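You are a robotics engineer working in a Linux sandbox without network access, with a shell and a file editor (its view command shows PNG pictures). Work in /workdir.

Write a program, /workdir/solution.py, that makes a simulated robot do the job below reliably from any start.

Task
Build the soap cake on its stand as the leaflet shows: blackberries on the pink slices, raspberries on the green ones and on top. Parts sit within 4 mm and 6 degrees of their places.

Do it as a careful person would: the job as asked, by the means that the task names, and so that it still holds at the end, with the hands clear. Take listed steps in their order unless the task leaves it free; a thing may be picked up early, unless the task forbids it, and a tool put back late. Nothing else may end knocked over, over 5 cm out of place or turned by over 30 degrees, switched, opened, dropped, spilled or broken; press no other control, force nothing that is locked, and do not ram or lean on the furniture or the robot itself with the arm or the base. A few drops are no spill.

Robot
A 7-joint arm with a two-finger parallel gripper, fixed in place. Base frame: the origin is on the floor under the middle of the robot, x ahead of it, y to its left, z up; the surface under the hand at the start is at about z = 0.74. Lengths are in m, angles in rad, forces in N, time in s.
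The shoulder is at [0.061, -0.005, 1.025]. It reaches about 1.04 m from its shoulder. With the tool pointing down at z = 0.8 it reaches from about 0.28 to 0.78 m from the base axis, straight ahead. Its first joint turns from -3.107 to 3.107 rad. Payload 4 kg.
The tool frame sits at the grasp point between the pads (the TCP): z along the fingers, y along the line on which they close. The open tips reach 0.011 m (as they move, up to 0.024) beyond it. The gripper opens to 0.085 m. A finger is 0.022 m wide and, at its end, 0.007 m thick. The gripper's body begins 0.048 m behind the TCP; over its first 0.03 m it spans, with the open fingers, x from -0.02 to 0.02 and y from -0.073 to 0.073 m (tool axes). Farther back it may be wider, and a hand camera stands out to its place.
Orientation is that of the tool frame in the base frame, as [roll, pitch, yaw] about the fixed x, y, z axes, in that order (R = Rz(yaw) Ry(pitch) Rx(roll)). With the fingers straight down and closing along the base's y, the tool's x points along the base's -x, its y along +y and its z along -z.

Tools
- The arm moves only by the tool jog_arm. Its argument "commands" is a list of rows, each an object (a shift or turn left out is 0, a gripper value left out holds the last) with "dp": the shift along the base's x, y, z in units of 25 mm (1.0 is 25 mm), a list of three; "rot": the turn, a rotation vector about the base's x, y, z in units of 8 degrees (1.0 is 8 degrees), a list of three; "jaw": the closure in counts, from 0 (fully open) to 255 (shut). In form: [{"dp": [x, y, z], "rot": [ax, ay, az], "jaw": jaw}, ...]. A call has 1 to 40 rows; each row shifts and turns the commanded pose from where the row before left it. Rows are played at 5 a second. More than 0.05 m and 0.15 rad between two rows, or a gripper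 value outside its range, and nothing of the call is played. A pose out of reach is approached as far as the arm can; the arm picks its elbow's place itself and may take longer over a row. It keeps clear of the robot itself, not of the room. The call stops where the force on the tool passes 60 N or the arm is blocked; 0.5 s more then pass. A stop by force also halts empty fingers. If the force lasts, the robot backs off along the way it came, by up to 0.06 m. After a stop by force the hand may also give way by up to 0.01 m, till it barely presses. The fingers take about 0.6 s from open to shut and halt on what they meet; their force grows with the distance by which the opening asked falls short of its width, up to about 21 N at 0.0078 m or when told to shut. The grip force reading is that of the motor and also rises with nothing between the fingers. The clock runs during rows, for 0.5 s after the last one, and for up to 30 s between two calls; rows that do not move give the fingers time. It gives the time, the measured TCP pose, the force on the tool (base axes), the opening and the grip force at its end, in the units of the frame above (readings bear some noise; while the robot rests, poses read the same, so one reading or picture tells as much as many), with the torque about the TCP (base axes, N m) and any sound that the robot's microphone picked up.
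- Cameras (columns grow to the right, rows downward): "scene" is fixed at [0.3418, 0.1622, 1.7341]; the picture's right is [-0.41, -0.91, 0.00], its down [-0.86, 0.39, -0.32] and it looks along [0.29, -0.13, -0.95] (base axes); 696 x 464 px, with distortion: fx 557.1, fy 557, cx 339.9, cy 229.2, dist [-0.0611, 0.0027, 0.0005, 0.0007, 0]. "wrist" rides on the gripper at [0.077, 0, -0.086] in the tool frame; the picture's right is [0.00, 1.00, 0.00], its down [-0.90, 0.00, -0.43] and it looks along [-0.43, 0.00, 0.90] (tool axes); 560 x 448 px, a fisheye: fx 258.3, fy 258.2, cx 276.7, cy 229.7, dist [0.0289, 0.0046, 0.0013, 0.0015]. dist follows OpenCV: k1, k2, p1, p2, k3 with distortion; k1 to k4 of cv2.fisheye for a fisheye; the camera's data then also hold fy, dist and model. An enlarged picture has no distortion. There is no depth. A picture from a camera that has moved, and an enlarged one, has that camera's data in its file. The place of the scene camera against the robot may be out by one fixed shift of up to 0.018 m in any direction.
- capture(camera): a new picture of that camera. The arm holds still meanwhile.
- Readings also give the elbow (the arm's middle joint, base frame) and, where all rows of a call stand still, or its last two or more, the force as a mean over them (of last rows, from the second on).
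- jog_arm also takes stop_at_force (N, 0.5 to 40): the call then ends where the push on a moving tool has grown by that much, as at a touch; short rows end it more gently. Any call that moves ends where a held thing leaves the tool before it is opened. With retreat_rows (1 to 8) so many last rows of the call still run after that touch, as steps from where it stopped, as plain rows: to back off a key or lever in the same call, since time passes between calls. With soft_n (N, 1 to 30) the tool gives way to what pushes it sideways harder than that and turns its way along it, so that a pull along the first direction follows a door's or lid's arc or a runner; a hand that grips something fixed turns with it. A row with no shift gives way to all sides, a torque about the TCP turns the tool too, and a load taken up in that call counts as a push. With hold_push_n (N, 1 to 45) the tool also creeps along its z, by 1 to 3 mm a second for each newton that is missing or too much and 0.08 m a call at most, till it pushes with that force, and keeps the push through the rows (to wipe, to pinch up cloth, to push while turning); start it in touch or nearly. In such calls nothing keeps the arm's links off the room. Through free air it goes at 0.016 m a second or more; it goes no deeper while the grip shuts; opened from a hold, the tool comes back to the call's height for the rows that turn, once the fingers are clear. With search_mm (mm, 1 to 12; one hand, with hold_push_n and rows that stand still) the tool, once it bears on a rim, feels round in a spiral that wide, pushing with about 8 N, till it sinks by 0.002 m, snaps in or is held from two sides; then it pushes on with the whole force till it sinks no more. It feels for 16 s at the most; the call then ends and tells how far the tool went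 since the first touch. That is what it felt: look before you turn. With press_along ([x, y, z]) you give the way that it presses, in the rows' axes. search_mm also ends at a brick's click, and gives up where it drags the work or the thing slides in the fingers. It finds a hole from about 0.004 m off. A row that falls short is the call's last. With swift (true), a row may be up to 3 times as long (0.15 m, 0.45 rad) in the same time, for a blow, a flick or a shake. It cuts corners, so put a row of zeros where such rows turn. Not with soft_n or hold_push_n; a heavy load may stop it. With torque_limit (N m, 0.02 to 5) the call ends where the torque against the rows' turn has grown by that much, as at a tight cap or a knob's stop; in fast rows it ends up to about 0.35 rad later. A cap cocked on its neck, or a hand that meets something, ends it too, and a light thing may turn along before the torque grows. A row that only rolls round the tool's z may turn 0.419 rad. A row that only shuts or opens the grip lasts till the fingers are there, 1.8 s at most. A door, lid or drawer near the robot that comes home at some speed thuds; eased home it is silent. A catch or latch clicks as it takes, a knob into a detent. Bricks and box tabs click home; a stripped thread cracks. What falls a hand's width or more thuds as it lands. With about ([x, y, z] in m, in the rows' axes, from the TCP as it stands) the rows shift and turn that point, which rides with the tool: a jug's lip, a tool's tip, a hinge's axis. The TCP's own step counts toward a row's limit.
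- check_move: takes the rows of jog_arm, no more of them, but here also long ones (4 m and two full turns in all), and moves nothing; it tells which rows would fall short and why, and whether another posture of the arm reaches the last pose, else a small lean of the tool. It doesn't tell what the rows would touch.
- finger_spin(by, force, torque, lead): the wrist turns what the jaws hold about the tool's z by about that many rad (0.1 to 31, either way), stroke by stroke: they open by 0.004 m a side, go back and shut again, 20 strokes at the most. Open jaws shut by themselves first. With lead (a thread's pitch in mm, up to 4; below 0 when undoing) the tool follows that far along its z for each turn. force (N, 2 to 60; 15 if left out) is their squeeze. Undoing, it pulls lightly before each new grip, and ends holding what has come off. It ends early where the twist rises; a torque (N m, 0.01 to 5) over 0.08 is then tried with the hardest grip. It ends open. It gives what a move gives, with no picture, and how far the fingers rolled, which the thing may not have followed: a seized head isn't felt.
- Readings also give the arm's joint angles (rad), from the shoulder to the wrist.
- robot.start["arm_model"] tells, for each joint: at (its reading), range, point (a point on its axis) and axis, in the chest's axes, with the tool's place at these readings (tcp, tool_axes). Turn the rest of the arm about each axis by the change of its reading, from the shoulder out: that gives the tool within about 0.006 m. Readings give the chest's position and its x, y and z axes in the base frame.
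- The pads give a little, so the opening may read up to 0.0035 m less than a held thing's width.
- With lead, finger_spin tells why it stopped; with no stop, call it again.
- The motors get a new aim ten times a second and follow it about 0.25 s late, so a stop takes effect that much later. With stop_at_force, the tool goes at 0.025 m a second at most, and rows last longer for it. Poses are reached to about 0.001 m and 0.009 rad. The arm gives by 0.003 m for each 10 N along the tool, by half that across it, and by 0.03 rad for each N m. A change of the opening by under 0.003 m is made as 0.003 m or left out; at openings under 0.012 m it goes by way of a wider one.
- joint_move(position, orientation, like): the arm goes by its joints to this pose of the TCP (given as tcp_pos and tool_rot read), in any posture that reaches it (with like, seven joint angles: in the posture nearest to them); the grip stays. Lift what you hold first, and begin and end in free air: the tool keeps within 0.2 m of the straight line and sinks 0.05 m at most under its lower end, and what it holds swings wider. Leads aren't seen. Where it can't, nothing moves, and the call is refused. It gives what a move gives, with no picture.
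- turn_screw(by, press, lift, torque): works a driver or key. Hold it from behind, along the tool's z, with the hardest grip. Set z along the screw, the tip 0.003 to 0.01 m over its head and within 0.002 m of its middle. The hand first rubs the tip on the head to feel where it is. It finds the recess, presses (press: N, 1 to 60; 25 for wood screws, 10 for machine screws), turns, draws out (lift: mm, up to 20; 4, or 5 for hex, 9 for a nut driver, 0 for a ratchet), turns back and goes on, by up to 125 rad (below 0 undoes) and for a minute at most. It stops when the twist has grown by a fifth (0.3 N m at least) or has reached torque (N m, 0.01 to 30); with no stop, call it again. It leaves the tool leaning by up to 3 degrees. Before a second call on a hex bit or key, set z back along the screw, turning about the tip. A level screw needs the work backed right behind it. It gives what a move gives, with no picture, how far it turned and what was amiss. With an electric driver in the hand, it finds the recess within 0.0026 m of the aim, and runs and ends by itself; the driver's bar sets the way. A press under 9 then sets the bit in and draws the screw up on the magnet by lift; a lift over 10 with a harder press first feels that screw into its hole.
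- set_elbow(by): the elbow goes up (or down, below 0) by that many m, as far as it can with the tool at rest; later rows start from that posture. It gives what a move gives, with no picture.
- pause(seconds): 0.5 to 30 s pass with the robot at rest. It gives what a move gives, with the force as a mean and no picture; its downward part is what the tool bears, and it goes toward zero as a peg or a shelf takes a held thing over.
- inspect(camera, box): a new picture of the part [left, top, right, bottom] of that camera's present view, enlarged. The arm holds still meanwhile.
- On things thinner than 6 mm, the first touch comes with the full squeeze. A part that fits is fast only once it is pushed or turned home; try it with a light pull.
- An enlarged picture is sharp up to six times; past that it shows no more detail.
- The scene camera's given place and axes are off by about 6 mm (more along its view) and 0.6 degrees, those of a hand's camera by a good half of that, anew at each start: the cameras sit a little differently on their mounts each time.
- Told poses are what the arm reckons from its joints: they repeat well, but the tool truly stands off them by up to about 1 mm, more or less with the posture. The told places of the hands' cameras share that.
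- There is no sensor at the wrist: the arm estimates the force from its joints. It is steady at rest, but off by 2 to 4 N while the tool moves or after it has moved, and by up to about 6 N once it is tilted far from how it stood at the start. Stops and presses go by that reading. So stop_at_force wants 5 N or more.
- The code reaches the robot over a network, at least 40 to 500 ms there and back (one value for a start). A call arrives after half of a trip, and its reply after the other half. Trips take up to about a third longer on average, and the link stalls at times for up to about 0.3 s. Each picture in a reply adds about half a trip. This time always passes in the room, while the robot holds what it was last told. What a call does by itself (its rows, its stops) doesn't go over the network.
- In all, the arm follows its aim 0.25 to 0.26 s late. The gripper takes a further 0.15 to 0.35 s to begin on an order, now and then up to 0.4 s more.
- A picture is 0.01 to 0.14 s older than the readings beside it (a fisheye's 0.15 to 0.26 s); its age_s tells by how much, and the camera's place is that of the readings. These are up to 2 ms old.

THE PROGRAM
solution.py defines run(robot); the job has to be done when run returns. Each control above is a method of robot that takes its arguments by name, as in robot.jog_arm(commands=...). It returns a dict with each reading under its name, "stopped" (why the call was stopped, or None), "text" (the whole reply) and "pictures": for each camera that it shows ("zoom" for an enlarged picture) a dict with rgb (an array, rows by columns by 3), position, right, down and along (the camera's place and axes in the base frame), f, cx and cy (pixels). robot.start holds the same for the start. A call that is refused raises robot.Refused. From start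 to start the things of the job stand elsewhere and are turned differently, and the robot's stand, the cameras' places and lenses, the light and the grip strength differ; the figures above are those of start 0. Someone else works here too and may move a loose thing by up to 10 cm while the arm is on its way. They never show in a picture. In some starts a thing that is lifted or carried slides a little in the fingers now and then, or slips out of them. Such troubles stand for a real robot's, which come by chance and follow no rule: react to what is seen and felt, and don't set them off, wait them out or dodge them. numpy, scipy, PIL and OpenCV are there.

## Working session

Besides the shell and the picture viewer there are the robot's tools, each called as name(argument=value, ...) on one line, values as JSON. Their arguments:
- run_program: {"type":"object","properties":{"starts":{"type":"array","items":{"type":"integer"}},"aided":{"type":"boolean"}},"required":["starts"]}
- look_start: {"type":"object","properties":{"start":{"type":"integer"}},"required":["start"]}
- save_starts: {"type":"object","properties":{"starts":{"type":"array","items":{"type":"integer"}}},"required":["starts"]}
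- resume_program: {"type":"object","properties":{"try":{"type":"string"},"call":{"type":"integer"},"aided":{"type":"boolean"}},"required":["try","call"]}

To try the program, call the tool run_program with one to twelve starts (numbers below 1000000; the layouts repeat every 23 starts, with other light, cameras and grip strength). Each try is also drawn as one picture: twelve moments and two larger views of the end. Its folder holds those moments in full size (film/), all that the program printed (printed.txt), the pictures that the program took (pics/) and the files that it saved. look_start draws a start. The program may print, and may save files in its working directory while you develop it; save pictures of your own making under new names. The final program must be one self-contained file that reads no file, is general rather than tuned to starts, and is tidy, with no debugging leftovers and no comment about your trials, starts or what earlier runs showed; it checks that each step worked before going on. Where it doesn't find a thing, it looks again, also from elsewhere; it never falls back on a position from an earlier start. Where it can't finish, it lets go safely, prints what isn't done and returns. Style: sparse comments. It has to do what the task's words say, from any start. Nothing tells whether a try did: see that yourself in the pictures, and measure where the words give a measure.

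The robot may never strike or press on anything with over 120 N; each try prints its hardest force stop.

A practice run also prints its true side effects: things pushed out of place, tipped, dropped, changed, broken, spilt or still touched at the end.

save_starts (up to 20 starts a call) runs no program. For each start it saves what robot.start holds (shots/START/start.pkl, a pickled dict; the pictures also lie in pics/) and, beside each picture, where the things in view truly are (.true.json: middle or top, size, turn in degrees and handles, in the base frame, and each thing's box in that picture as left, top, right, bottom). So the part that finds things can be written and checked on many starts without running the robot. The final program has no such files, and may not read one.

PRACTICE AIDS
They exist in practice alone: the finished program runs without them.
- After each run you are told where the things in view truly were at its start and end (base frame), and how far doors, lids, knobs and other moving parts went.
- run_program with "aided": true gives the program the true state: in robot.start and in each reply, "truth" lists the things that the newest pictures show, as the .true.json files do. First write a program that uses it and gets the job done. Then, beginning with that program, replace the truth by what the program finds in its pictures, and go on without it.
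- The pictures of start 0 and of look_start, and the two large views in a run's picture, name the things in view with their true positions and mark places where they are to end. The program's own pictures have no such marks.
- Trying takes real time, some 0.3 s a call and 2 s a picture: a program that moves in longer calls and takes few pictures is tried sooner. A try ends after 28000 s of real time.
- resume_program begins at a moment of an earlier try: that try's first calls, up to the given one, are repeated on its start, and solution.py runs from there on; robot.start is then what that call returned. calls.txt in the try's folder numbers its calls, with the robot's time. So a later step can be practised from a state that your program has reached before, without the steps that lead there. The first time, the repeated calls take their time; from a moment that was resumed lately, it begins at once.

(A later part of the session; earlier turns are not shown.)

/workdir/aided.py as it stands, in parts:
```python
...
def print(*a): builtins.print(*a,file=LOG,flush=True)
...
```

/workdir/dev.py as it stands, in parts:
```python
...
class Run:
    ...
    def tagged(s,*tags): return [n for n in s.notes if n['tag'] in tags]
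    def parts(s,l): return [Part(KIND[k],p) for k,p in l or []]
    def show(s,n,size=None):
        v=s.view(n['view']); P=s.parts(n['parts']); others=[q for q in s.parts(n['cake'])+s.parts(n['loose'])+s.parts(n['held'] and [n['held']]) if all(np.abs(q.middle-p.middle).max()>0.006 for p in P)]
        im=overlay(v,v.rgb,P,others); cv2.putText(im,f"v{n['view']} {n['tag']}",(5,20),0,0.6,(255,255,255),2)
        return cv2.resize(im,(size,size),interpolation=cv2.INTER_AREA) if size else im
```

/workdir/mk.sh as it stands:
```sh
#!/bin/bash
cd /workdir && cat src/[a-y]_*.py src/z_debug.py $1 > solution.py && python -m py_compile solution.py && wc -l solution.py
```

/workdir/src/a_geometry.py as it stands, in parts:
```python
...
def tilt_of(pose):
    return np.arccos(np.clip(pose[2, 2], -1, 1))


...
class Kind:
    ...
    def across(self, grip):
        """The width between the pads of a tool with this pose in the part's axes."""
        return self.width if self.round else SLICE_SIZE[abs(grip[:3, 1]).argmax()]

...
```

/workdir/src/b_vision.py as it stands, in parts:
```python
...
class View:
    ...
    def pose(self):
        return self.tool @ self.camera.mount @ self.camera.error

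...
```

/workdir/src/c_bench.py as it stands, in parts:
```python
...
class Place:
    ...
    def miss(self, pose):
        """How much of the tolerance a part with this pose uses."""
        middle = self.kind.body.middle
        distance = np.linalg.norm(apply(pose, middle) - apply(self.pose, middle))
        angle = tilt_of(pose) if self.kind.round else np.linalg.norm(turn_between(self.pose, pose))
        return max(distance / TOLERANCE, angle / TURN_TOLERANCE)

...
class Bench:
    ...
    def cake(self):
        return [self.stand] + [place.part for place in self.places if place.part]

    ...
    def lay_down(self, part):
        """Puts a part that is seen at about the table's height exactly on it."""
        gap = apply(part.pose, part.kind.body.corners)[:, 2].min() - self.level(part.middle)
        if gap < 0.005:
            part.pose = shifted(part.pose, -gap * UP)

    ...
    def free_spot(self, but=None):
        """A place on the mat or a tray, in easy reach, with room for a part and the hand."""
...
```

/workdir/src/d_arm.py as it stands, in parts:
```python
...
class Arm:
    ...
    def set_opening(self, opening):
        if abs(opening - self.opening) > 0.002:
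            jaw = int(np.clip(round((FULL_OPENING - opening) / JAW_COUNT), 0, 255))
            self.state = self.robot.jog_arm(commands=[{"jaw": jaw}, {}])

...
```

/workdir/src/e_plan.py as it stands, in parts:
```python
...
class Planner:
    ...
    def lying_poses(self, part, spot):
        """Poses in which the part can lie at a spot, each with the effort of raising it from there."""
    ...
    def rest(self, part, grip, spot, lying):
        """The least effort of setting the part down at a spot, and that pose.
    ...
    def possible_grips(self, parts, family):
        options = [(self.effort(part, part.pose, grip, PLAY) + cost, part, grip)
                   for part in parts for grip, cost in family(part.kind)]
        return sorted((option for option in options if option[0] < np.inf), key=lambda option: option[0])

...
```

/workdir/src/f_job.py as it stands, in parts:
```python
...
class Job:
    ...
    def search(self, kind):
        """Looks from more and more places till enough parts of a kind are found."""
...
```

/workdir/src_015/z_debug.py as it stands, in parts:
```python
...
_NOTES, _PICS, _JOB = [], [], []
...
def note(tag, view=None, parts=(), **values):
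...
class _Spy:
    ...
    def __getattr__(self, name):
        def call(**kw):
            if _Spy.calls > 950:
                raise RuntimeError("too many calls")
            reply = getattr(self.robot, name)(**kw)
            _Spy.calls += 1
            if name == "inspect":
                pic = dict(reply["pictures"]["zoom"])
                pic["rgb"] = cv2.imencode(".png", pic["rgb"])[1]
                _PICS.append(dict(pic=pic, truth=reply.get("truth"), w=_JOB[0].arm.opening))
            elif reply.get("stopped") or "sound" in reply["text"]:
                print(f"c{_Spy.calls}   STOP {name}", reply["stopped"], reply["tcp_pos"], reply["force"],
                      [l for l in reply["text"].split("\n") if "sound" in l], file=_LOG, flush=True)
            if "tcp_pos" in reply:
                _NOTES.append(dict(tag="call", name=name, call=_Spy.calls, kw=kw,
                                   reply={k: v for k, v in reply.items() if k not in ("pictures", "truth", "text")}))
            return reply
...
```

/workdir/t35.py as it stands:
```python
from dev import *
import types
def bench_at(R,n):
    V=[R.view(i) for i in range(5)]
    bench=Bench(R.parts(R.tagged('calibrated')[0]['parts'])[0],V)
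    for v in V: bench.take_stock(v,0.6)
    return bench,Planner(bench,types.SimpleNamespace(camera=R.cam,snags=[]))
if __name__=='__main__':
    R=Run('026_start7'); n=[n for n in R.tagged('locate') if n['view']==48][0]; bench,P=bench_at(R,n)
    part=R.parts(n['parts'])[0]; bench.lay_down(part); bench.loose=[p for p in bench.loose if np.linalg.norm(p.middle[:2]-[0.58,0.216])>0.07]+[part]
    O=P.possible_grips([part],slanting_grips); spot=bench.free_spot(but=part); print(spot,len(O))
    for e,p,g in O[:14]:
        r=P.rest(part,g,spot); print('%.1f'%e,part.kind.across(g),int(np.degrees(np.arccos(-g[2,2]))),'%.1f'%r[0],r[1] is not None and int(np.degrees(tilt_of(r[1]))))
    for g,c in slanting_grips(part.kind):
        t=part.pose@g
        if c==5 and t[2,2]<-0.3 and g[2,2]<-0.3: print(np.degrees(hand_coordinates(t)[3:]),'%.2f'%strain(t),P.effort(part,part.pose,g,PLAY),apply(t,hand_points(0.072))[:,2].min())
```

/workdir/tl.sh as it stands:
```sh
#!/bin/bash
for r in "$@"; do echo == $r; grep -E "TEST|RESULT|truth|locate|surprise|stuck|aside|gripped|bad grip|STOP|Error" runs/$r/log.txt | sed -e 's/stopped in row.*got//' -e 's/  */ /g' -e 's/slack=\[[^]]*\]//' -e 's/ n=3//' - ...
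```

```bash
cd /workdir && for f in runs/0{11,12,20,21,24,26}_*/log.txt; do grep -B2 "slipped out" $f | grep -E "STOP|slipped" | sed -e 's/.*STOP jog_arm \(.\{22\}\).*\(\[[-0-9., ]*\]\) \[[-0-9., ]*\] \[.*/\1 \2/' -e 's/.*why=the//' -e 's/slipped out.*//' | tr '\n' ' '; done; echo; grep -h "held .*\(slice\|core\|tier\)" runs/0{20,21,24}*/log.txt | awk '{print}' | python -c "
import sys,re,numpy as np
for l in sys.stdin:
    s=np.array(re.search(r'shift=\[(.*?)\]',l)[1].split(),float)
    if np.linalg.norm(s)>2.5: print(l.split('held')[1].split('[')[0].strip(),s,re.search(r'pitch=(\S+)',l)[1],end='; ')"
```

```text
stopped in row 5: the  [0.4457, -0.0518, 0.8733]  pink slice  stopped in row 4: the  [0.4894, -0.1606, 0.8551]  green slice  stopped in row 3: the  [0.693, 0.3464, 0.8385]  blackberry  stopped in row 5: the  [0.4764, 0.3945, 0.8559]  pink slice  stopped in row 4: the  [0.5403, -0.2808, 0.8566]  pink slice  stopped in row 9: the  [0.5523, -0.1481, 0.8558]  pink slice  stopped in row 4: the  [0.4255, 0.2516, 0.8562]  pink slice  stopped in row 9: the  [0.6345, 0.2216, 0.8553]  green slice  stopped in row 4: the  [0.4802, -0.1814, 0.856]  green slice  stopped in row 5: the  [0.5579, 0.0606, 0.8918]  green slice  stopped in row 3: the  [0.6926, 0.3492, 0.8364]  blackberry  stopped in row 10: the [0.601, 0.1319, 0.8965]  green slice  stopped in row 5: the  [0.4899, -0.1552, 0.8564]  green slice  stopped in row 4: the  [0.4947, -0.1603, 0.8554]  green slice  stopped in row 4: the  [0.4359, 0.3882, 0.8561]  green slice  stopped in row 4: the  [0.6177, 0.195, 0.8563]  pink slice  stopped in row 4: the  [0.5232, -0.1585, 0.8567]  pink slice  stopped in row 8: the  [0.5738, 0.3432, 0.8559]  green slice  stopped in row 4: the  [0.3718, 0.3111, 0.8516]  green slice  stopped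 in row 6: the  [0.4698, 0.0975, 0.8437]  tier  
v59 core [ 2.1 -0.3  1.4] 5.84; v63 core [-2.6  0.6  4. ] -10.21; v79 tier [-0.4 -0.5 -4.7] 0.68; v30 pink slice [-7.   0.8  3.8] 3.83; v61 green slice [2.5 0.4 2.3] 0.58; v82 pink slice [-5.3  0.7  4.1] 1.74; v98 pink slice [-3.9 -0.4  1.6] 0.45; v99 pink slice [-1.7  0.8  3.6] 0.29; v114 pink slice [-5.5  0.5  4.6] 1.59; v130 pink slice [-6.6  0.5  4.8] 1.16; v146 pink slice [-4.6  0.6  3.9] 2.06; v14 pink slice [-0.7 -0.   2.8] -4.59; v42 green slice [-4.3 -0.2  1.4] -3.27; v30 pink slice [-1.6 -1.3  7.3] -0.92; v31 pink slice [-2.2  0.9  3.1] -3.90; v23 pink slice [-3.9  0.5  2.8] 2.32; v47 green slice [ 5.2 -0.   3.8] 0.99; v68 core [2.6 0.3 1.6] 5.25; v70 core [-2.2  0.2  3. ] -1.44; 
```

```bash
cd /workdir && cat > x4.py <<'E'

_follow, _rng = Arm.follow, []


def _slipping(self, poses, *a, **kw):
    job = _JOB[0]
    if not _rng:
        _rng.extend([np.random.default_rng(int(abs(self.robot.start["tcp_pos"][0] * 1e4)) + SEED), 0])
    rng = _rng[0]
    if job.held and len(poses) > 5 and not a and not kw and _rng[1] < 5:
        near = [k for k, p in enumerate(poses) if np.linalg.norm((p[:3, 3] - job.bench.stand.middle)[:2]) < 0.15]
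        if near and rng.random() < 0.2:
            k = rng.choice(near)
            _rng[1] += 1
            _follow(self, poses[:k + 1])
            note("TEST", kind=job.held.kind.name, at=(self.pose[:3, 3] - job.bench.stand.pose[:3, 3]) * 1000)
            self.set_opening(min(job.held.kind.width + 0.025, 0.085))
            self.robot.pause(seconds=0.5)
            self.state = dict(self.state, grip_width=0.0)
            return True
    return _follow(self, poses, *a, **kw)


Arm.follow, SEED = _slipping, 0
E
sed -i 's/_Spy.calls > 950/_Spy.calls > 1400/' src/z_debug.py; ./mk.sh x4.py
```

```text
1950 solution.py
```

run_program(starts=[25,27,31,34], aided=true)

```text
start 25: the program ran to its end; ended at 379 s after 219 calls; force stops 0; side effects: none; picture: runs/027_start25/film.png
truly, at the start (base frame, m): cake stand middle [0.598, 0.021, 0.766], turned -90.0 degrees; pink cake slice middle [0.504, 0.323, 0.771], turned 90.0 degrees; soap blackberry middle [0.694, 0.35, 0.754], turned -90.0 degrees; green cake slice middle [0.601, 0.323, 0.771], turned 90.0 degrees; big soap raspberry middle [0.694, 0.25, 0.754], turned -90.0 degrees; pink cake slice middle [0.475, -0.286, 0.771], turned -89.0 degrees; soap blackberry middle [0.694, 0.3, 0.754], turned -90.0 degrees; green cake slice middle [0.57, -0.187, 0.771], turned 91.0 degrees; big soap raspberry middle [0.694, 0.2, 0.754], turned -90.0 degrees; pink cake slice middle [0.572, -0.284, 0.771], turned -89.0 degrees; soap blackberry middle [0.662, -0.158, 0.754], turned -89.0 degrees; green cake slice middle [0.473, -0.189, 0.771], turned 91.0 degrees; big soap raspberry middle [0.665, -0.258, 0.754], turned -89.0 degrees; pink cake slice middle [0.601, 0.226, 0.771], turned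 -90.0 degrees; soap blackberry middle [0.663, -0.208, 0.754], turned -89.0 degrees; green cake slice middle [0.504, 0.225, 0.771], turned -90.0 degrees
truly, at the end (base frame, m): cake stand middle [0.598, 0.021, 0.766], turned -90.0 degrees; pink cake slice middle [0.597, 0.077, 0.813], turned 90.0 degrees; soap blackberry middle [0.694, 0.35, 0.754], turned -90.0 degrees; green cake slice middle [0.558, 0.06, 0.813], turned 135.0 degrees; big soap raspberry middle [0.694, 0.25, 0.754], turned -90.0 degrees; pink cake slice middle [0.541, 0.021, 0.813], turned -180.0 degrees; soap blackberry middle [0.694, 0.3, 0.754], turned -90.0 degrees; green cake slice middle [0.637, 0.061, 0.813], turned 45.0 degrees; big soap raspberry middle [0.694, 0.2, 0.754], turned -90.0 degrees; pink cake slice middle [0.598, -0.035, 0.813], turned -89.0 degrees; soap blackberry middle [0.662, -0.158, 0.754], turned -89.0 degrees; green cake slice middle [0.559, -0.02, 0.813], turned -135.0 degrees; big soap raspberry middle [0.665, -0.258, 0.754], turned -89.0 degrees; pink cake slice middle [0.655, 0.021, 0.813], turned 1.0 degrees; soap blackberry middle [0.663, -0.208, 0.754], turned -89.0 degrees; green cake slice middle [0.637, -0.019, 0.813], turned -45.0 degrees
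Looking again: the pink slice is not where it was.
Looking again: the green slice slipped out of the fingers.
Looking again: the green slice needs another grip.
Giving up: no green slice can be taken.
Not done: a green slice is not checked, a green slice is missing, a core is missing, a tier is missing, a blackberry is missing, a blackberry is missing, a blackberry is missing, a blackberry is missing, a raspberry is missing, a raspberry is missing, a raspberry is missing, a raspberry is missing, a raspberry is missing.

start 27: the program ran to its end; ended at 2539 s after 1401 calls; force stops 0; side effects: none; picture: runs/027_start27/film.png
truly, at the start (base frame, m): cake stand middle [0.558, 0.027, 0.766], turned -93.0 degrees; pink cake slice middle [0.51, 0.302, 0.771], turned 96.0 degrees; soap blackberry middle [0.696, 0.346, 0.754], turned -84.0 degrees; green cake slice middle [0.606, 0.311, 0.771], turned 96.0 degrees; big soap raspberry middle [0.706, 0.247, 0.754], turned -84.0 degrees; pink cake slice middle [0.471, -0.26, 0.771], turned -100.0 degrees; soap blackberry middle [0.701, 0.296, 0.754], turned -84.0 degrees; green cake slice middle [0.583, -0.181, 0.771], turned 80.0 degrees; big soap raspberry middle [0.711, 0.197, 0.754], turned -84.0 degrees; pink cake slice middle [0.566, -0.277, 0.771], turned -100.0 degrees; soap blackberry middle [0.679, -0.172, 0.754], turned -100.0 degrees; green cake slice middle [0.488, -0.164, 0.771], turned 80.0 degrees; big soap raspberry middle [0.662, -0.27, 0.754], turned -100.0 degrees; pink cake slice middle [0.616, 0.214, 0.771], turned -84.0 degrees; soap blackberry middle [0.671, -0.221, 0.754], turned -100.0 degrees; green cake slice middle [0.519, 0.205, 0.771], turned -84.0 degrees
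truly, at the end (base frame, m): cake stand middle [0.558, 0.027, 0.766], turned -93.0 degrees; pink cake slice middle [0.561, 0.083, 0.813], turned 88.0 degrees; soap blackberry middle [0.696, 0.346, 0.754], turned -84.0 degrees; green cake slice middle [0.527, -0.197, 0.77], turned -171.0 degrees; big soap raspberry middle [0.706, 0.247, 0.754], turned -84.0 degrees; pink cake slice middle [0.501, 0.03, 0.813], turned 178.0 degrees; soap blackberry middle [0.701, 0.296, 0.754], turned -84.0 degrees; green cake slice middle [0.6, 0.064, 0.813], turned 42.0 degrees; big soap raspberry middle [0.711, 0.197, 0.754], turned -84.0 degrees; pink cake slice middle [0.615, 0.023, 0.813], turned -2.0 degrees; soap blackberry middle [0.68, -0.172, 0.754], turned -100.0 degrees; green cake slice middle [0.521, 0.069, 0.813], turned 133.0 degrees; big soap raspberry middle [0.662, -0.27, 0.754], turned -100.0 degrees; pink cake slice middle [0.555, -0.029, 0.813], turned -94.0 degrees; soap blackberry middle [0.671, -0.221, 0.754], turned -100.0 degrees; green cake slice middle [0.596, -0.016, 0.813], turned -48.0 degrees
Looking again: the green slice slipped out of the fingers.
Looking again: the green slice slipped out of the fingers.
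Looking again: the green slice slipped out of the fingers.
Looking again: the green slice slipped out of the fingers.
Looking again: the green slice is not where it was.
Looking again: the green slice slipped out of the fingers.
Looking again: the green slice slipped out of the fingers.
Looking again: the green slice slipped out of the fingers.
CRASH

start 31: the program ran to its end; ended at 237 s after 121 calls; force stops 0; side effects: none; picture: runs/027_start31/film.png
truly, at the start (base frame, m): cake stand middle [0.628, -0.012, 0.766], turned -96.0 degrees; pink cake slice middle [0.553, 0.269, 0.771], turned 89.0 degrees; soap blackberry middle [0.744, 0.292, 0.754], turned -91.0 degrees; green cake slice middle [0.65, 0.267, 0.771], turned 89.0 degrees; big soap raspberry middle [0.742, 0.192, 0.754], turned -91.0 degrees; pink cake slice middle [0.461, -0.322, 0.771], turned -100.0 degrees; soap blackberry middle [0.743, 0.242, 0.754], turned -91.0 degrees; green cake slice middle [0.573, -0.243, 0.771], turned 80.0 degrees; big soap raspberry middle [0.741, 0.142, 0.754], turned -91.0 degrees; pink cake slice middle [0.556, -0.339, 0.771], turned -100.0 degrees; soap blackberry middle [0.669, -0.233, 0.754], turned -100.0 degrees; green cake slice middle [0.477, -0.226, 0.771], turned 80.0 degrees; big soap raspberry middle [0.652, -0.331, 0.754], turned -100.0 degrees; pink cake slice middle [0.649, 0.17, 0.771], turned -91.0 degrees; soap blackberry middle [0.66, -0.282, 0.754], turned -100.0 degrees; green cake slice middle [0.552, 0.171, 0.771], turned -91.0 degrees
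truly, at the end (base frame, m): cake stand middle [0.628, -0.012, 0.766], turned -96.0 degrees; pink cake slice middle [0.607, 0.123, 0.777], turned 84.0 degrees; soap blackberry middle [0.744, 0.292, 0.754], turned -91.0 degrees; green cake slice middle [0.65, 0.267, 0.771], turned 89.0 degrees; big soap raspberry middle [0.742, 0.192, 0.754], turned -91.0 degrees; pink cake slice middle [0.684, -0.018, 0.813], turned -6.0 degrees; soap blackberry middle [0.743, 0.242, 0.754], turned -91.0 degrees; green cake slice middle [0.573, -0.243, 0.771], turned 80.0 degrees; big soap raspberry middle [0.741, 0.142, 0.754], turned -91.0 degrees; pink cake slice middle [0.622, -0.068, 0.813], turned -96.0 degrees; soap blackberry middle [0.669, -0.233, 0.754], turned -100.0 degrees; green cake slice middle [0.477, -0.226, 0.771], turned 80.0 degrees; big soap raspberry middle [0.652, -0.331, 0.754], turned -100.0 degrees; pink cake slice middle [0.65, 0.172, 0.771], turned -93.0 degrees; soap blackberry middle [0.66, -0.282, 0.754], turned -100.0 degrees; green cake slice middle [0.44, 0.275, 0.767], turned -139.0 degrees
Looking again: the pink slice slipped out of the fingers.
Giving up: no pink slice can be taken.
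Not done: a pink slice is not checked, a pink slice is missing, a pink slice is missing, a green slice is missing, a green slice is missing, a green slice is missing, a green slice is missing, a core is missing, a tier is missing, a blackberry is missing, a blackberry is missing, a blackberry is missing, a blackberry is missing, a raspberry is missing, a raspberry is missing, a raspberry is missing, a raspberry is missing, a raspberry is missing.

start 34: the program ran to its end; ended at 1505 s after 759 calls; force stops 0; side effects: none; picture: runs/027_start34/film.png
truly, at the start (base frame, m): cake stand middle [0.585, 0.033, 0.766], turned -97.0 degrees; pink cake slice middle [0.518, 0.317, 0.771], turned 92.0 degrees; soap blackberry middle [0.707, 0.35, 0.754], turned -88.0 degrees; green cake slice middle [0.615, 0.32, 0.771], turned 92.0 degrees; big soap raspberry middle [0.71, 0.25, 0.754], turned -88.0 degrees; pink cake slice middle [0.523, -0.271, 0.771], turned -91.0 degrees; soap blackberry middle [0.708, 0.3, 0.754], turned -88.0 degrees; green cake slice middle [0.622, -0.176, 0.771], turned 89.0 degrees; big soap raspberry middle [0.712, 0.2, 0.754], turned -88.0 degrees; pink cake slice middle [0.62, -0.273, 0.771], turned -91.0 degrees; soap blackberry middle [0.716, -0.152, 0.754], turned -91.0 degrees; green cake slice middle [0.525, -0.173, 0.771], turned 89.0 degrees; big soap raspberry middle [0.714, -0.252, 0.754], turned -91.0 degrees; pink cake slice middle [0.618, 0.223, 0.771], turned -88.0 degrees; soap blackberry middle [0.715, -0.202, 0.754], turned -91.0 degrees; green cake slice middle [0.521, 0.219, 0.771], turned -88.0 degrees
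truly, at the end (base frame, m): cake stand middle [0.585, 0.033, 0.766], turned -97.0 degrees; pink cake slice middle [0.593, 0.088, 0.813], turned 82.0 degrees; soap blackberry middle [0.53, 0.041, 0.844], turned -159.0 degrees; green cake slice middle [0.541, -0.001, 0.813], turned -143.0 degrees; big soap raspberry middle [0.63, 0.067, 0.844], turned -74.0 degrees; pink cake slice middle [0.641, 0.025, 0.813], turned -7.0 degrees; soap blackberry middle [0.578, -0.023, 0.844], turned 178.0 degrees; green cake slice middle [0.63, 0.067, 0.813], turned 37.0 degrees; big soap raspberry middle [0.621, -0.012, 0.844], turned -28.0 degrees; pink cake slice middle [0.531, 0.04, 0.813], turned 172.0 degrees; soap blackberry middle [0.593, 0.09, 0.844], turned -161.0 degrees; green cake slice middle [0.551, 0.077, 0.813], turned 127.0 degrees; big soap raspberry middle [0.541, -0.002, 0.844], turned -36.0 degrees; pink cake slice middle [0.578, -0.023, 0.813], turned -97.0 degrees; soap blackberry middle [0.642, 0.026, 0.844], turned -152.0 degrees; green cake slice middle [0.62, -0.012, 0.813], turned -52.0 degrees
Looking again: the pink slice slipped out of the fingers.
Looking again: the pink slice is not where it was.
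Looking again: the pink slice slipped out of the fingers.
Looking again: the pink slice is not held well.
Looking again: the pink slice slipped out of the fingers.
Looking again: the raspberry slipped out of the fingers.
Looking again: the raspberry slipped out of the fingers.
Looking again: the raspberry slipped out of the fingers.
Giving up: a raspberry is not to be found.
Not done: a raspberry is missing.
```

```bash
cd /workdir && sed -i 's/grep -E "TEST|RESULT|truth|locate|surprise|stuck|aside|gripped|bad grip|STOP|Error"/grep -E "${P:-TEST|RESULT|truth|locate|surprise|stuck|aside|gripped|bad grip|STOP|Error}"/' tl.sh; export P="TEST|locate|surprise|stuck|aside|bad grip|misplaced|Error"; ./tl.sh 027_start{25,31,34}; ./tl.sh 027_start27 | cut -c1-1500; ./tl.sh 027_start27 | tail -c 500; grep -v search runs/027_start25/log.txt | tail -16 | cut -c1-170
```

```text
== 027_start25
c48 !the is not where it was
TEST kind=green slice at=[39.6 -39.8 152.3]|c167 !the slipped out of the fingers|c193 locate v54 [636, -20, 814.7] match=0.78 tilt=7.39|c218 !the needs another grip|c218 stuck why=no can be taken|
== 027_start31
c50 TEST kind=pink slice at=[-20.7 130.7 115.6]|c52 !the slipped out of the fingers|c81 locate v22 [607, 123, 777.3] match=0.95 tilt=13.89|c119 aside [439, 275, 766.8] tilt=0.17|c119 stuck why=no can be taken|
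== 027_start34
c65 !the slipped out of the fingers|c90 locate v27 [639, -71, 768.6] match=0.76 tilt=170.81|c114 !the is not where it was|c129 locate v37 [638, -68, 767.5] match=0.89 tilt=179.91
TEST kind=pink slice at=[-87.4 116.0 115.0]|c144 !the slipped out of the fingers|c169 locate v47 [478, 133, 765.6] match=0.91 tilt=86.16|c181 bad grip opening=0|c183 !the is not held well|c198 locate v54 [482, 123, 764.4] match=0.91 tilt=90.14|c216 aside [373, 308, 760.6] tilt=90.09|c230 locate v62 [373, 308, 759.7] match=0.90 tilt=90.39|c249 aside [399, 303, 767.0] tilt=0.07512
TEST kind=pink slice at=[-55.4 6.7 115.7]|c263 !the slipped out of the fingers|c289 locate v76 [530, 39, 813.9] match=0.88 tilt=2.50
TEST kind=raspberry at=[-44.3 -32.2 153.8]|c550 !the raspberry slipped out of the fingers|c576 locate v158 raspberry [538, -2, 832.0] match=0.39 tilt=0|c592 locate v162 raspberry [540, -0, 845.8] match=0.96 tilt=0
TEST kind=raspberry at=[42.8 -133.1 129.3]|c605 !the raspberry slipped out of the fingers
TEST kind=raspberry at=[0.5 -1.0 191.4]|c677 !the raspberry slipped out of the fingers|c756 stuck why=a raspberry is not to be found|
== 027_start27
c139 TEST kind=green slice at=[41.4 38.3 152.9]|c141 !the slipped out of the fingers|c165 locate v43 [601, 63, 813.6] match=0.84 tilt=5.05
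TEST kind=green slice at=[-3.6 138.4 151.2]|c178 !the slipped out of the fingers|c204 locate v53 [611, 193, 763.1] match=0.92 tilt=90.02
TEST kind=green slice at=[40.5 38.1 152.7]|c276 !the slipped out of the fingers|c302 locate v76 [599, 63, 815.3] match=0.93 tilt=4.13
TEST kind=green slice at=[14.2 -1.6 148.5]|c343 !the slipped out of the fingers|c369 locate v91 [562, 22, 850.7] match=0.56 tilt=60.94|c380 locate v94 [560, 27, 857.6] match=0.65 tilt=71.36|c389 !the is not where it was|c404 locate v100 [560, 24, 851.3] match=0.88 tilt=71.04
TEST kind=green slice at=[-11.6 -57.9 167.3]|c418 !the slipped out of the fingers|c446 locate v110 [578, -164, 768.9] match=0.92 tilt=90.08|c463 aside [524, -203, 769.3] tilt=90.20|c477 locate v118 [522, -204, 768.9] match=0.89 tilt=89.99|c492 aside [525, -202, 769.3] tilt=89.91|c507 locate v126 [523, -203, 769.3] match=0.89 tilt=89.97|c522 aside [524, -203, 769.3] tilt=90.09|c537 locate v134 [522, -204, 769.0] match=0.89 tilt=90.01|c552 aside [524, -203, 769.1] tilt=90.09|c566 locate v142 [522, -204, 769.3] match=0.89 tilt=89.88|c581 aside [525, -203, 769.2] tilt=89.80|c596 locate v150 [523, -204, 768.7] match=0.89 tilt=90.06|c611 aside [524, -203, 769.2] tilt=90.03|c625 locate v158 [522, -204, 768.9] match=0.89 tilt=90.08|c641 aside [525, -203, 769.1] tilt=90.09|c656 locate v166 [523, -204, 768.8] match=0.89 tilt=90.03|c672 aside [524, -203, 769.2] tilt=90.02|c686 locate v174 [522, -203, 768.9] match=0.89 tilt=89.99|c702 aside [525, -203, 769.6] tilt=89.91|c717 locate v182 [524, -204, 768.9] match=0.89 tilt=90.05|c733 aside [524, -204, 769.4] tilt=89.80|c747 locate v190 [522, -204, 769.1] match=0.89 tilt=90.03|c762 aside [524, -203, 769.4] tilt=89.98|c777 locate v198 [522, -204, 768.8] match=0.89 tilt=89.97|c791 aside [524, -203, 769.4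] tilt=90.20|c806 locate v206 [523, -204, 768.8] match=0.89 tilt=90.12|c821 aside [524, -203, 769.3] tilt=89.97|c836 locate v214 [522, -203, 768.7] match=0.89 tilt=90.09|c851 aside [525, -203, 769.2] tilt=90.09|c865 locate v222 [526, -203, 769
e [524, -203, 769.5] tilt=89.62|c1294 locate v336 [523, -204, 768.9] match=0.90 tilt=89.96|c1309 aside [524, -203, 769.3] tilt=89.97|c1323 locate v344 [522, -204, 769.1] match=0.89 tilt=90.04|c1338 aside [524, -203, 769.3] tilt=89.97|c1353 locate v352 [522, -204, 769.0] match=0.89 tilt=90.04|c1368 aside [525, -204, 769.1] tilt=89.91|c1382 locate v360 [523, -204, 769.0] match=0.89 tilt=89.96|c1392 !the slipped out of the fingers| raise RuntimeError("too many calls")|RuntimeError: too many calls|
c177 measure v50 green slice [637.5, 60.8, 813.5] n=3 edges=0.94 share=0.93 seen=0.96 miss=[-0.7 0.1 0.4] used=0.20
c177 measure v50 green slice [558.5, 60.6, 813.4] n=3 edges=0.98 share=0.97 seen=1.00 miss=[-0.2 -0.0 0.2] used=0.10
c193 locate v54 green slice [636.3, -20.1, 814.7] match=0.78 tilt=7.39 n=3
c198 sight v57 green slice [473.1, -188.5, 771.0] share=0.98 edges=1.00
c200 sight v58 green slice [473.5, -188.4, 771.0] share=0.97 edges=1.00
c202 sight v59 green slice [473.4, -188.5, 771.0] share=0.97 edges=1.00
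c203 gripped    opening=0.0524 slack=[0.2 -0.5 0.7] lean=0
c208 held v60 green slice [558.9, -18.7, 834.6] edges=0.98 share=0.89 free=-0.11 shift=[0.0 -0.3 -0.1] pitch=0.48
c208 cake v60 stand [597.9, 20.7, 766.2] edges=0.99 shift=[-0.5 -0.3 0.0]
c211 put    short=[0.2 -0.5 0.1] entry=9.00
c214 cake v61 stand [597.8, 20.9, 766.1] edges=0.99 shift=[-0.1 0.2 0.1]
c214 measure v61 green slice [558.7, -19.0, 813.5] n=1 edges=1.00 share=0.95 seen=0.83 miss=[-0.2 0.4 0.4] used=0.14
c218 sight v62 green slice [637.3, -17.5, 814.7] share=0.97 edges=0.98
c218 surprise    why=the green slice needs another grip
c218 stuck    why=no green slice can be taken
calls 219 pics 63 cpu 22 sim 379.3
```

```bash
cd /workdir && cat > t37.py <<'E'
from t35 import *
def state(R,n):
    bench,P=bench_at(R,n); bench.loose=R.parts(n['loose']); cake=R.parts(n['cake']); bench.stand.pose=cake[0].pose
    for p in cake[1:]:
        pl=min((pl for pl in bench.places if pl.kind is p.kind and pl.base.part),key=lambda pl:pl.miss(p.pose)); pl.part=p
    return bench,P
if __name__=='__main__':
    R=Run('027_start27'); n=[n for n in R.tagged('locate') if n['view']==126][0]; bench,P=state(R,n)
    part=R.parts(n['parts'])[0]; bench.lay_down(part); bench.loose.append(part)
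    O=P.possible_grips([part],slanting_grips); spot=bench.free_spot(but=part); print(spot*1000,len(O)); L=P.lying_poses(part,spot)
    print(np.array([c for p,c in L]).reshape(4,-1).round().astype(int))
    for e,p,g in O[:8]:
        r=P.rest(part,g,spot,L); print('%.1f'%e,part.kind.across(g),int(np.degrees(np.arccos(-g[2,2]))),'%.1f'%r[0],r[1] is not None and int(np.degrees(tilt_of(r[1]))),end=' | ')
    ims=[R.show(n,400)]
    R=Run('027_start34'); N=[n for n in R.notes if n.get('view') is not None and n['call']>677]; ims+=[R.show(N[0],400),R.show(R.tagged('search')[-10],400)]
    R=Run('027_start31'); ims+=[R.show(R.tagged('locate')[0],400)]
    cv2.imwrite('v.png',np.hstack(ims)[...,::-1])
E
python t37.py
```

```text
[ 520. -177.  744.] 10
[[20  3  3 20 20 20 20 20 20 20 20 20 20 20  2 20 20 20]
 [20 20 20 20 20 20 20 20 20 20 20 20 20 20 20 20 20 20]
 [20 20 20 20 20 20 20 20 20 20 20 20 20 20  9 20 20 20]
 [20 20 20 20 20 20 20 20 20 20 20 20 20 20 20 20 20 20]]
8.2 0.054 90 22.4 89 | 8.6 0.054 89 22.5 89 | 8.8 0.054 90 23.3 89 | 9.3 0.054 89 23.0 89 | 9.6 0.054 90 23.7 89 | 9.8 0.054 90 23.8 89 | 9.9 0.054 90 23.5 89 | 9.9 0.054 90 22.8 89 | 
```

View /workdir/v.png

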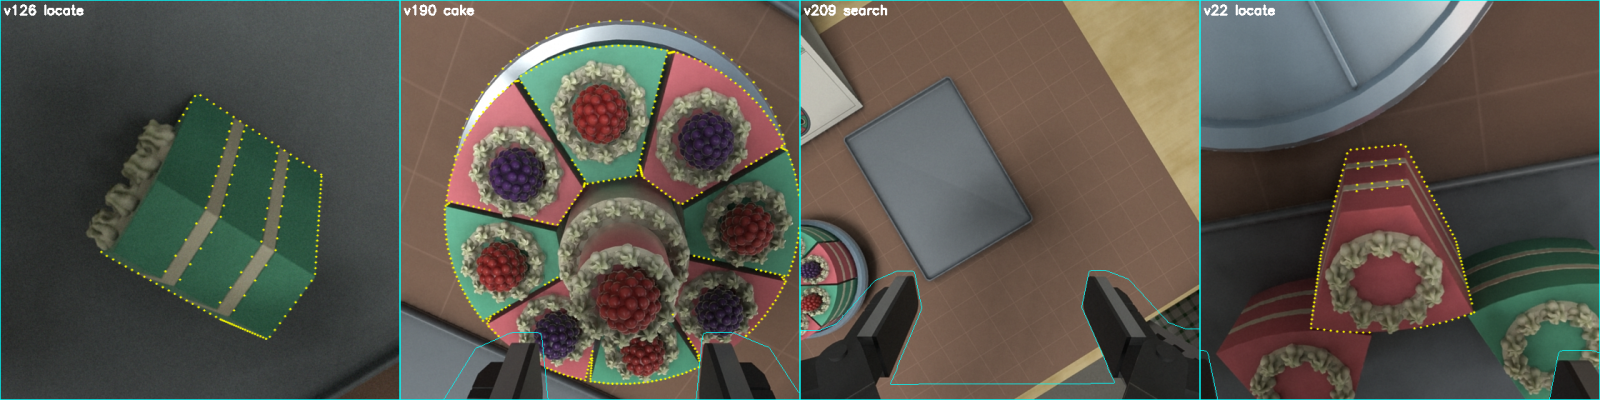

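```bash
cd /workdir && ./mk.sh && wc -l src/*.py && cat src/a_geometry.py
```

```text
1926 solution.py
  301 src/a_geometry.py
  425 src/b_vision.py
  297 src/c_bench.py
  147 src/d_arm.py
  159 src/e_plan.py
  515 src/f_job.py
   82 src/z_debug.py
 1926 total
"""Builds the soap cake on its stand, guided by the wrist camera.

Every part has a small 3-D model. Its colours find it in a picture and its edges
give its pose: on the table, in the fingers and at last on the cake.
"""
import functools
import itertools

import cv2
import numpy as np
from scipy.spatial import ConvexHull
from scipy.spatial.transform import Rotation

TABLE = 0.740
TRAY_FLOOR = 0.004
STAND_FLOOR = 0.046
SLICE_RADIUS, SLICE_SIZE = 0.056, (0.052, 0.060, 0.054)
RING_HEIGHT = 0.007
BERRY_MIDDLE = 0.009
TOLERANCE, TURN_TOLERANCE = 0.004, np.radians(6)
UP = np.array([0.0, 0.0, 1.0])
FLIP = np.diag([1.0, -1.0, -1.0, 1.0])


# ---------------------------------------------------------------- geometry

def wrap(angle, period=2 * np.pi):
    return (angle + period / 2) % period - period / 2


def unit(v):
    return v / (np.linalg.norm(v, axis=-1, keepdims=True) + 1e-12)


def frame(position=(0, 0, 0), yaw=0.0, pitch=0.0, roll=0.0):
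    pose = np.eye(4)
    pose[:3, :3] = Rotation.from_euler("ZYX", [yaw, pitch, roll]).as_matrix()
    pose[:3, 3] = position
    return pose


def shifted(pose, by):
    pose = pose.copy()
    pose[:3, 3] += by
    return pose


def twist(step, centre=np.zeros(3)):
    """The motion that turns by step[3:] about centre and shifts by step[:3]."""
    pose = np.eye(4)
    pose[:3, :3] = Rotation.from_rotvec(step[3:]).as_matrix()
    pose[:3, 3] = step[:3] + centre - pose[:3, :3] @ centre
    return pose


def inverse(pose):
    return np.linalg.inv(pose)


def apply(pose, points):
    return points @ pose[:3, :3].T + pose[:3, 3]


def turn_between(a, b):
    return Rotation.from_matrix(b[:3, :3] @ a[:3, :3].T).as_rotvec()


def yaw_of(pose):
    return np.arctan2(pose[1, 0], pose[0, 0])


def tilt_of(pose):
    return np.arccos(np.clip(pose[2, 2], -1, 1))


def circle(radius, z=0.0, count=36, x=0.0):
    angles = np.arange(count) * 2 * np.pi / count
    return np.c_[x + radius * np.cos(angles), radius * np.sin(angles), np.full(count, z)]


def lathe(profile, count=36, x=0.0):
    return np.vstack([circle(r, z, count, x) for r, z in profile])


def box(xs, ys, zs):
    return np.array(list(itertools.product(xs, ys, zs)), float)


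def along_loop(corners, spacing):
    """Evenly spaced points on a closed polygon, with its direction at each."""
    sides = np.roll(corners, -1, axis=0) - corners
    lengths = np.linalg.norm(sides, axis=1)
    ends = np.cumsum(lengths)
    at = np.arange(spacing / 2, ends[-1], spacing)
    side = np.searchsorted(ends, at)
    directions = unit(sides)[side]
    return corners[side] + directions * (at - ends[side] + lengths[side])[:, None], directions


class Solid:
    """A convex body."""

    def __init__(self, points):
        hull = ConvexHull(points)
        self.corners = points[hull.vertices]
        _, first = np.unique(hull.equations.round(4) + 0.0, axis=0, return_index=True)
        self.normals, self.offsets = hull.equations[first, :3], hull.equations[first, 3]
        self.middle = (points.min(0) + points.max(0)) / 2
        self.radius = np.linalg.norm(points - self.middle, axis=1).max()

    def distance(self, points):
        return (points @ self.normals.T + self.offsets).max(-1)

    def exit(self, points, directions, margin=0.0):
        """How far each ray runs till it leaves the body; 0 where it misses."""
        gap = margin - points @ self.normals.T - self.offsets
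        rate = directions @ self.normals.T + 1e-12
        enter = np.where(rate < 0, gap / rate, -np.inf).max(-1)
        leave = np.where(rate > 0, gap / rate, np.inf).min(-1)
        return np.where(enter < leave, np.maximum(leave, 0), 0)


# ---------------------------------------------------------------- the parts

MAT, TRAY, STEEL, PAPER, CREAM, PINK, GREEN, RED, PURPLE, OTHER, HIDDEN = range(11)

# Hues are (log R/G, log B/G) less those of the mat.
HUES = {
    MAT: [(0, 0), (0.08, -0.05), (0.06, 0.06)],
    TRAY: [(-0.28, 0.19)],
    STEEL: [(-0.365, 0.245)],
    PAPER: [(-0.21, 0.11)],
    CREAM: [(-0.21, 0.02), (-0.26, -0.12), (-0.15, -0.02), (-0.33, -0.02)],
    PINK: [(0.33, 0.21), (0.48, 0.2)],
    GREEN: [(-0.75, -0.03)],
    RED: [(0.72, 0.12), (1.0, 0.1)],
    PURPLE: [(0.0, 0.56), (0.2, 0.85)],
    OTHER: [(-0.52, 0.42), (-0.1, -0.22), (0.28, -0.28)],
}
PUREST = {STEEL: (-0.42, 0.28), CREAM: (-0.26, -0.03), PINK: (0.65, 0.2),
          GREEN: (-0.95, -0.05), RED: (1.1, 0.1), PURPLE: (0.3, 1.0)}


class Kind:
    """The model of a part, with its origin in the middle of its foot and z up."""

    def __init__(self, name, colour, body, width=0.0, grip_height=0.0, seat=0.0):
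        self.name, self.colour = name, colour
        self.width, self.grip_height, self.seat = width, grip_height, seat
        self.body = self.solid = Solid(body)
        self.height = body[:, 2].max()
        self.ring = None
        self.round = True
        self.spots = np.zeros((0, 8))   # point, normal, colour, area
        self.lines = np.zeros((0, 9))   # point, direction away from the colour, normal

    def across(self, grip):
        """The width between the pads of a tool with this pose in the part's axes."""
        return self.width if self.round else SLICE_SIZE[abs(grip[:3, 1]).argmax()]

    def add_spots(self, points, normals, colour, area):
        rest = np.broadcast_to(normals, points.shape), np.tile([colour, area], (len(points), 1))
        self.spots = np.vstack([self.spots, np.hstack([points, *rest])])

    def add_line(self, points, away, normals):
        rest = np.broadcast_to(away, points.shape), np.broadcast_to(normals, points.shape)
        self.lines = np.vstack([self.lines, np.hstack([points, *rest])])

    def add_faces(self, outline, levels, ring_x, ring_inner):
        """Colours of a prism with a ring of piped cream on its top."""
        pitch = np.ptp(outline[:, 0]) / 11
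        rim, directions = along_loop(outline, 1.5 * pitch)
        for z in levels:
            self.add_spots(rim + z * UP, np.cross(directions, UP), self.colour, 3)
        steps = np.arange(-7, 8) * pitch
        grid = box(steps, steps, [0])
        grid = grid[self.body.distance(grid + self.height / 2 * UP) < -0.002]
        radius = np.hypot(grid[:, 0] - ring_x, grid[:, 1])
        bare = (radius < ring_inner - 0.002) | (radius > ring_inner + 0.009)
        self.add_spots(grid[::2], -UP, self.colour, 2)
        self.add_spots(grid[bare] + self.height * UP, UP, self.colour, 1.5)

        top, out = self.height, circle(1, count=18)
        self.add_spots(circle(ring_inner + 0.0037, top + 0.005, 18, ring_x), UP, CREAM, 2.5)
        self.add_spots(circle(ring_inner + 0.005, top + 0.004, 18, ring_x), unit(out + 0.3 * UP), CREAM, 2)
        ring = lathe([(ring_inner + 0.0078, top), (ring_inner + 0.0078, top + 0.004),
                      (ring_inner + 0.005, top + RING_HEIGHT)], 16, ring_x)
        self.ring = Solid(ring)
        self.solid = Solid(np.vstack([self.body.corners, ring]))


def slice_kind(name, colour):
    inner, outer, gap, half, height = 0.030, 0.082, 0.0015, np.pi / 8, 0.047
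    nose = inner * np.tan(half) - gap / np.cos(half)
    arc = np.linspace(-1, 1, 7) * (half - gap / outer)
    outline = np.vstack([[inner, nose, 0], [inner, -nose, 0],
                         outer * np.c_[np.cos(arc), np.sin(arc), 0 * arc]]) - [SLICE_RADIUS, 0, 0]
    kind = Kind(name, colour, np.vstack([outline, outline + height * UP]), SLICE_SIZE[0], 0.025, 0.0012)
    kind.round = False
    kind.add_faces(outline, (0.007, 0.023, 0.040), kind.seat, 0.012)
    rim, directions = along_loop(outline, 0.005)
    for stripe, side in itertools.product((0.0148, 0.0315), (-1, 1)):
        kind.add_line(rim + (stripe + 0.0022 * side) * UP, -side * UP, np.cross(directions, UP))
    return kind


def drum_kind(name, colour, radius, height, ring_inner, grip_height):
    profile = [(radius - 0.0018, 0), (radius, 0.0018), (radius, height)]
    kind = Kind(name, colour, lathe(profile, 24), 2 * radius, grip_height)
    kind.add_faces(circle(radius), height * np.array([0.5, 0.7, 0.9]), 0, ring_inner)
    if colour == CREAM:
        profile += [(radius - 0.0012, height + 0.004), (radius - 0.004, height + 0.006)]
        kind.body, kind.ring = Solid(lathe(profile, 24)), None
    else:
        kind.add_line(circle(radius, height), UP, circle(1))
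        kind.add_line(circle(ring_inner, height + 0.002), circle(1), UP)
    return kind


def berry_kind(name, colour):
    body = lathe([(0.0094, 0), (0.0107, 0.003), (0.0109, 0.0075), (0.01, 0.012), (0.0076, 0.016),
                  (0.0043, 0.0188), (0.001, 0.0198)], 16)
    kind = Kind(name, colour, body, 0.02, 0.002)
    outward = unit(body - BERRY_MIDDLE * UP)
    kind.add_spots(body - 0.0015 * outward, outward, colour, 1)
    kind.solid = Solid(lathe([(0.011, 0), (0.011, 0.012), (0.005, 0.021)], 8))
    return kind


def stand_kind():
    kind = Kind("stand", STEEL, lathe([(0.094, 0.037), (0.094, 0.045), (0.0915, 0.052)], 60))
    kind.solid = Solid(lathe([(0.095, 0), (0.095, 0.052)], 24))
    return kind


PINK_SLICE = slice_kind("pink slice", PINK)
GREEN_SLICE = slice_kind("green slice", GREEN)
CORE = drum_kind("core", CREAM, 0.0281, 0.069, 0.020, 0.056)
TIER = drum_kind("tier", PINK, 0.0187, 0.028, 0.0112, 0.010)
BLACKBERRY = berry_kind("blackberry", PURPLE)
RASPBERRY = berry_kind("raspberry", RED)
STAND = stand_kind()
KINDS = (PINK_SLICE, GREEN_SLICE, CORE, TIER, BLACKBERRY, RASPBERRY)
SLICES, BERRIES = KINDS[:2], KINDS[4:]


class Part:
    def __init__(self, kind, pose):
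        self.kind, self.pose = kind, pose
        self.match = 1.0
        self.doubtful = kind in BERRIES   # a berry on its side looks much like one that stands

    @property
    def middle(self):
        return apply(self.pose, self.kind.solid.middle)

    @property
    def corners(self):
        return apply(self.pose, self.kind.solid.corners)

    def distance(self, points):
        return self.kind.solid.distance(apply(inverse(self.pose), points))

    def exit(self, points, directions, margin=0.0):
        local = apply(inverse(self.pose), points)
        return self.kind.solid.exit(local, directions @ self.pose[:3, :3], margin)


# ---------------------------------------------------------------- the hand

def tip_depth(opening):
    """How far the fingertips reach beyond the TCP."""
    return np.sqrt(0.05715 ** 2 - (opening / 2 - 0.0051) ** 2) - 0.0325


def finger_pieces(opening):
    """Corner points of the convex pieces of both fingers and the palm, in tool axes."""
    y, z = opening / 2, tip_depth(opening)
    tip = box((-0.011, 0.011), (y, y + 0.007), [z])
    heel = box((-0.011, 0.011), (y, y + 0.014), [z - 0.007])
    pad = box((-0.011, 0.011), (y, y + 0.016), [z - 0.032])
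    joint = box((-0.014, 0.014), (y + 0.002, y + 0.031), [z - 0.047])
    link = box((-0.020, 0.020), (y + 0.010, y + 0.031), [z - 0.043])
    root = box((-0.020, 0.020), (0.006, max(0.045, y + 0.031)), [-0.070])
    pieces = [np.vstack(pair) for pair in ((tip, heel), (heel, pad), (pad, joint), (link, root))]
    pieces += [piece * [1, -1, 1] for piece in pieces]
    return pieces + [box((-0.020, 0.020), (-0.04, 0.04), (-0.048, -0.078))]


@functools.lru_cache(maxsize=64)
def hand_points(opening):
    """Points on the fingers, the body, the wrist and the camera, in tool axes."""
    body = box((-0.04, 0.04), (-0.045, 0.045), (-0.075, -0.16))
    camera = box((0.04, 0.102), (-0.025, 0.025), (-0.072, -0.125))
    wrist = box((-0.04, 0.04), (-0.04, 0.04), (-0.2, -0.31))
    corners = np.array(finger_pieces(opening) + [body, wrist, camera])
    a, b = np.triu_indices(8, 1)
    points = [corners, (corners[:, a] + corners[:, b]) / 2]
    return np.unique(np.concatenate(points, axis=1).reshape(-1, 3).round(4), axis=0)
```

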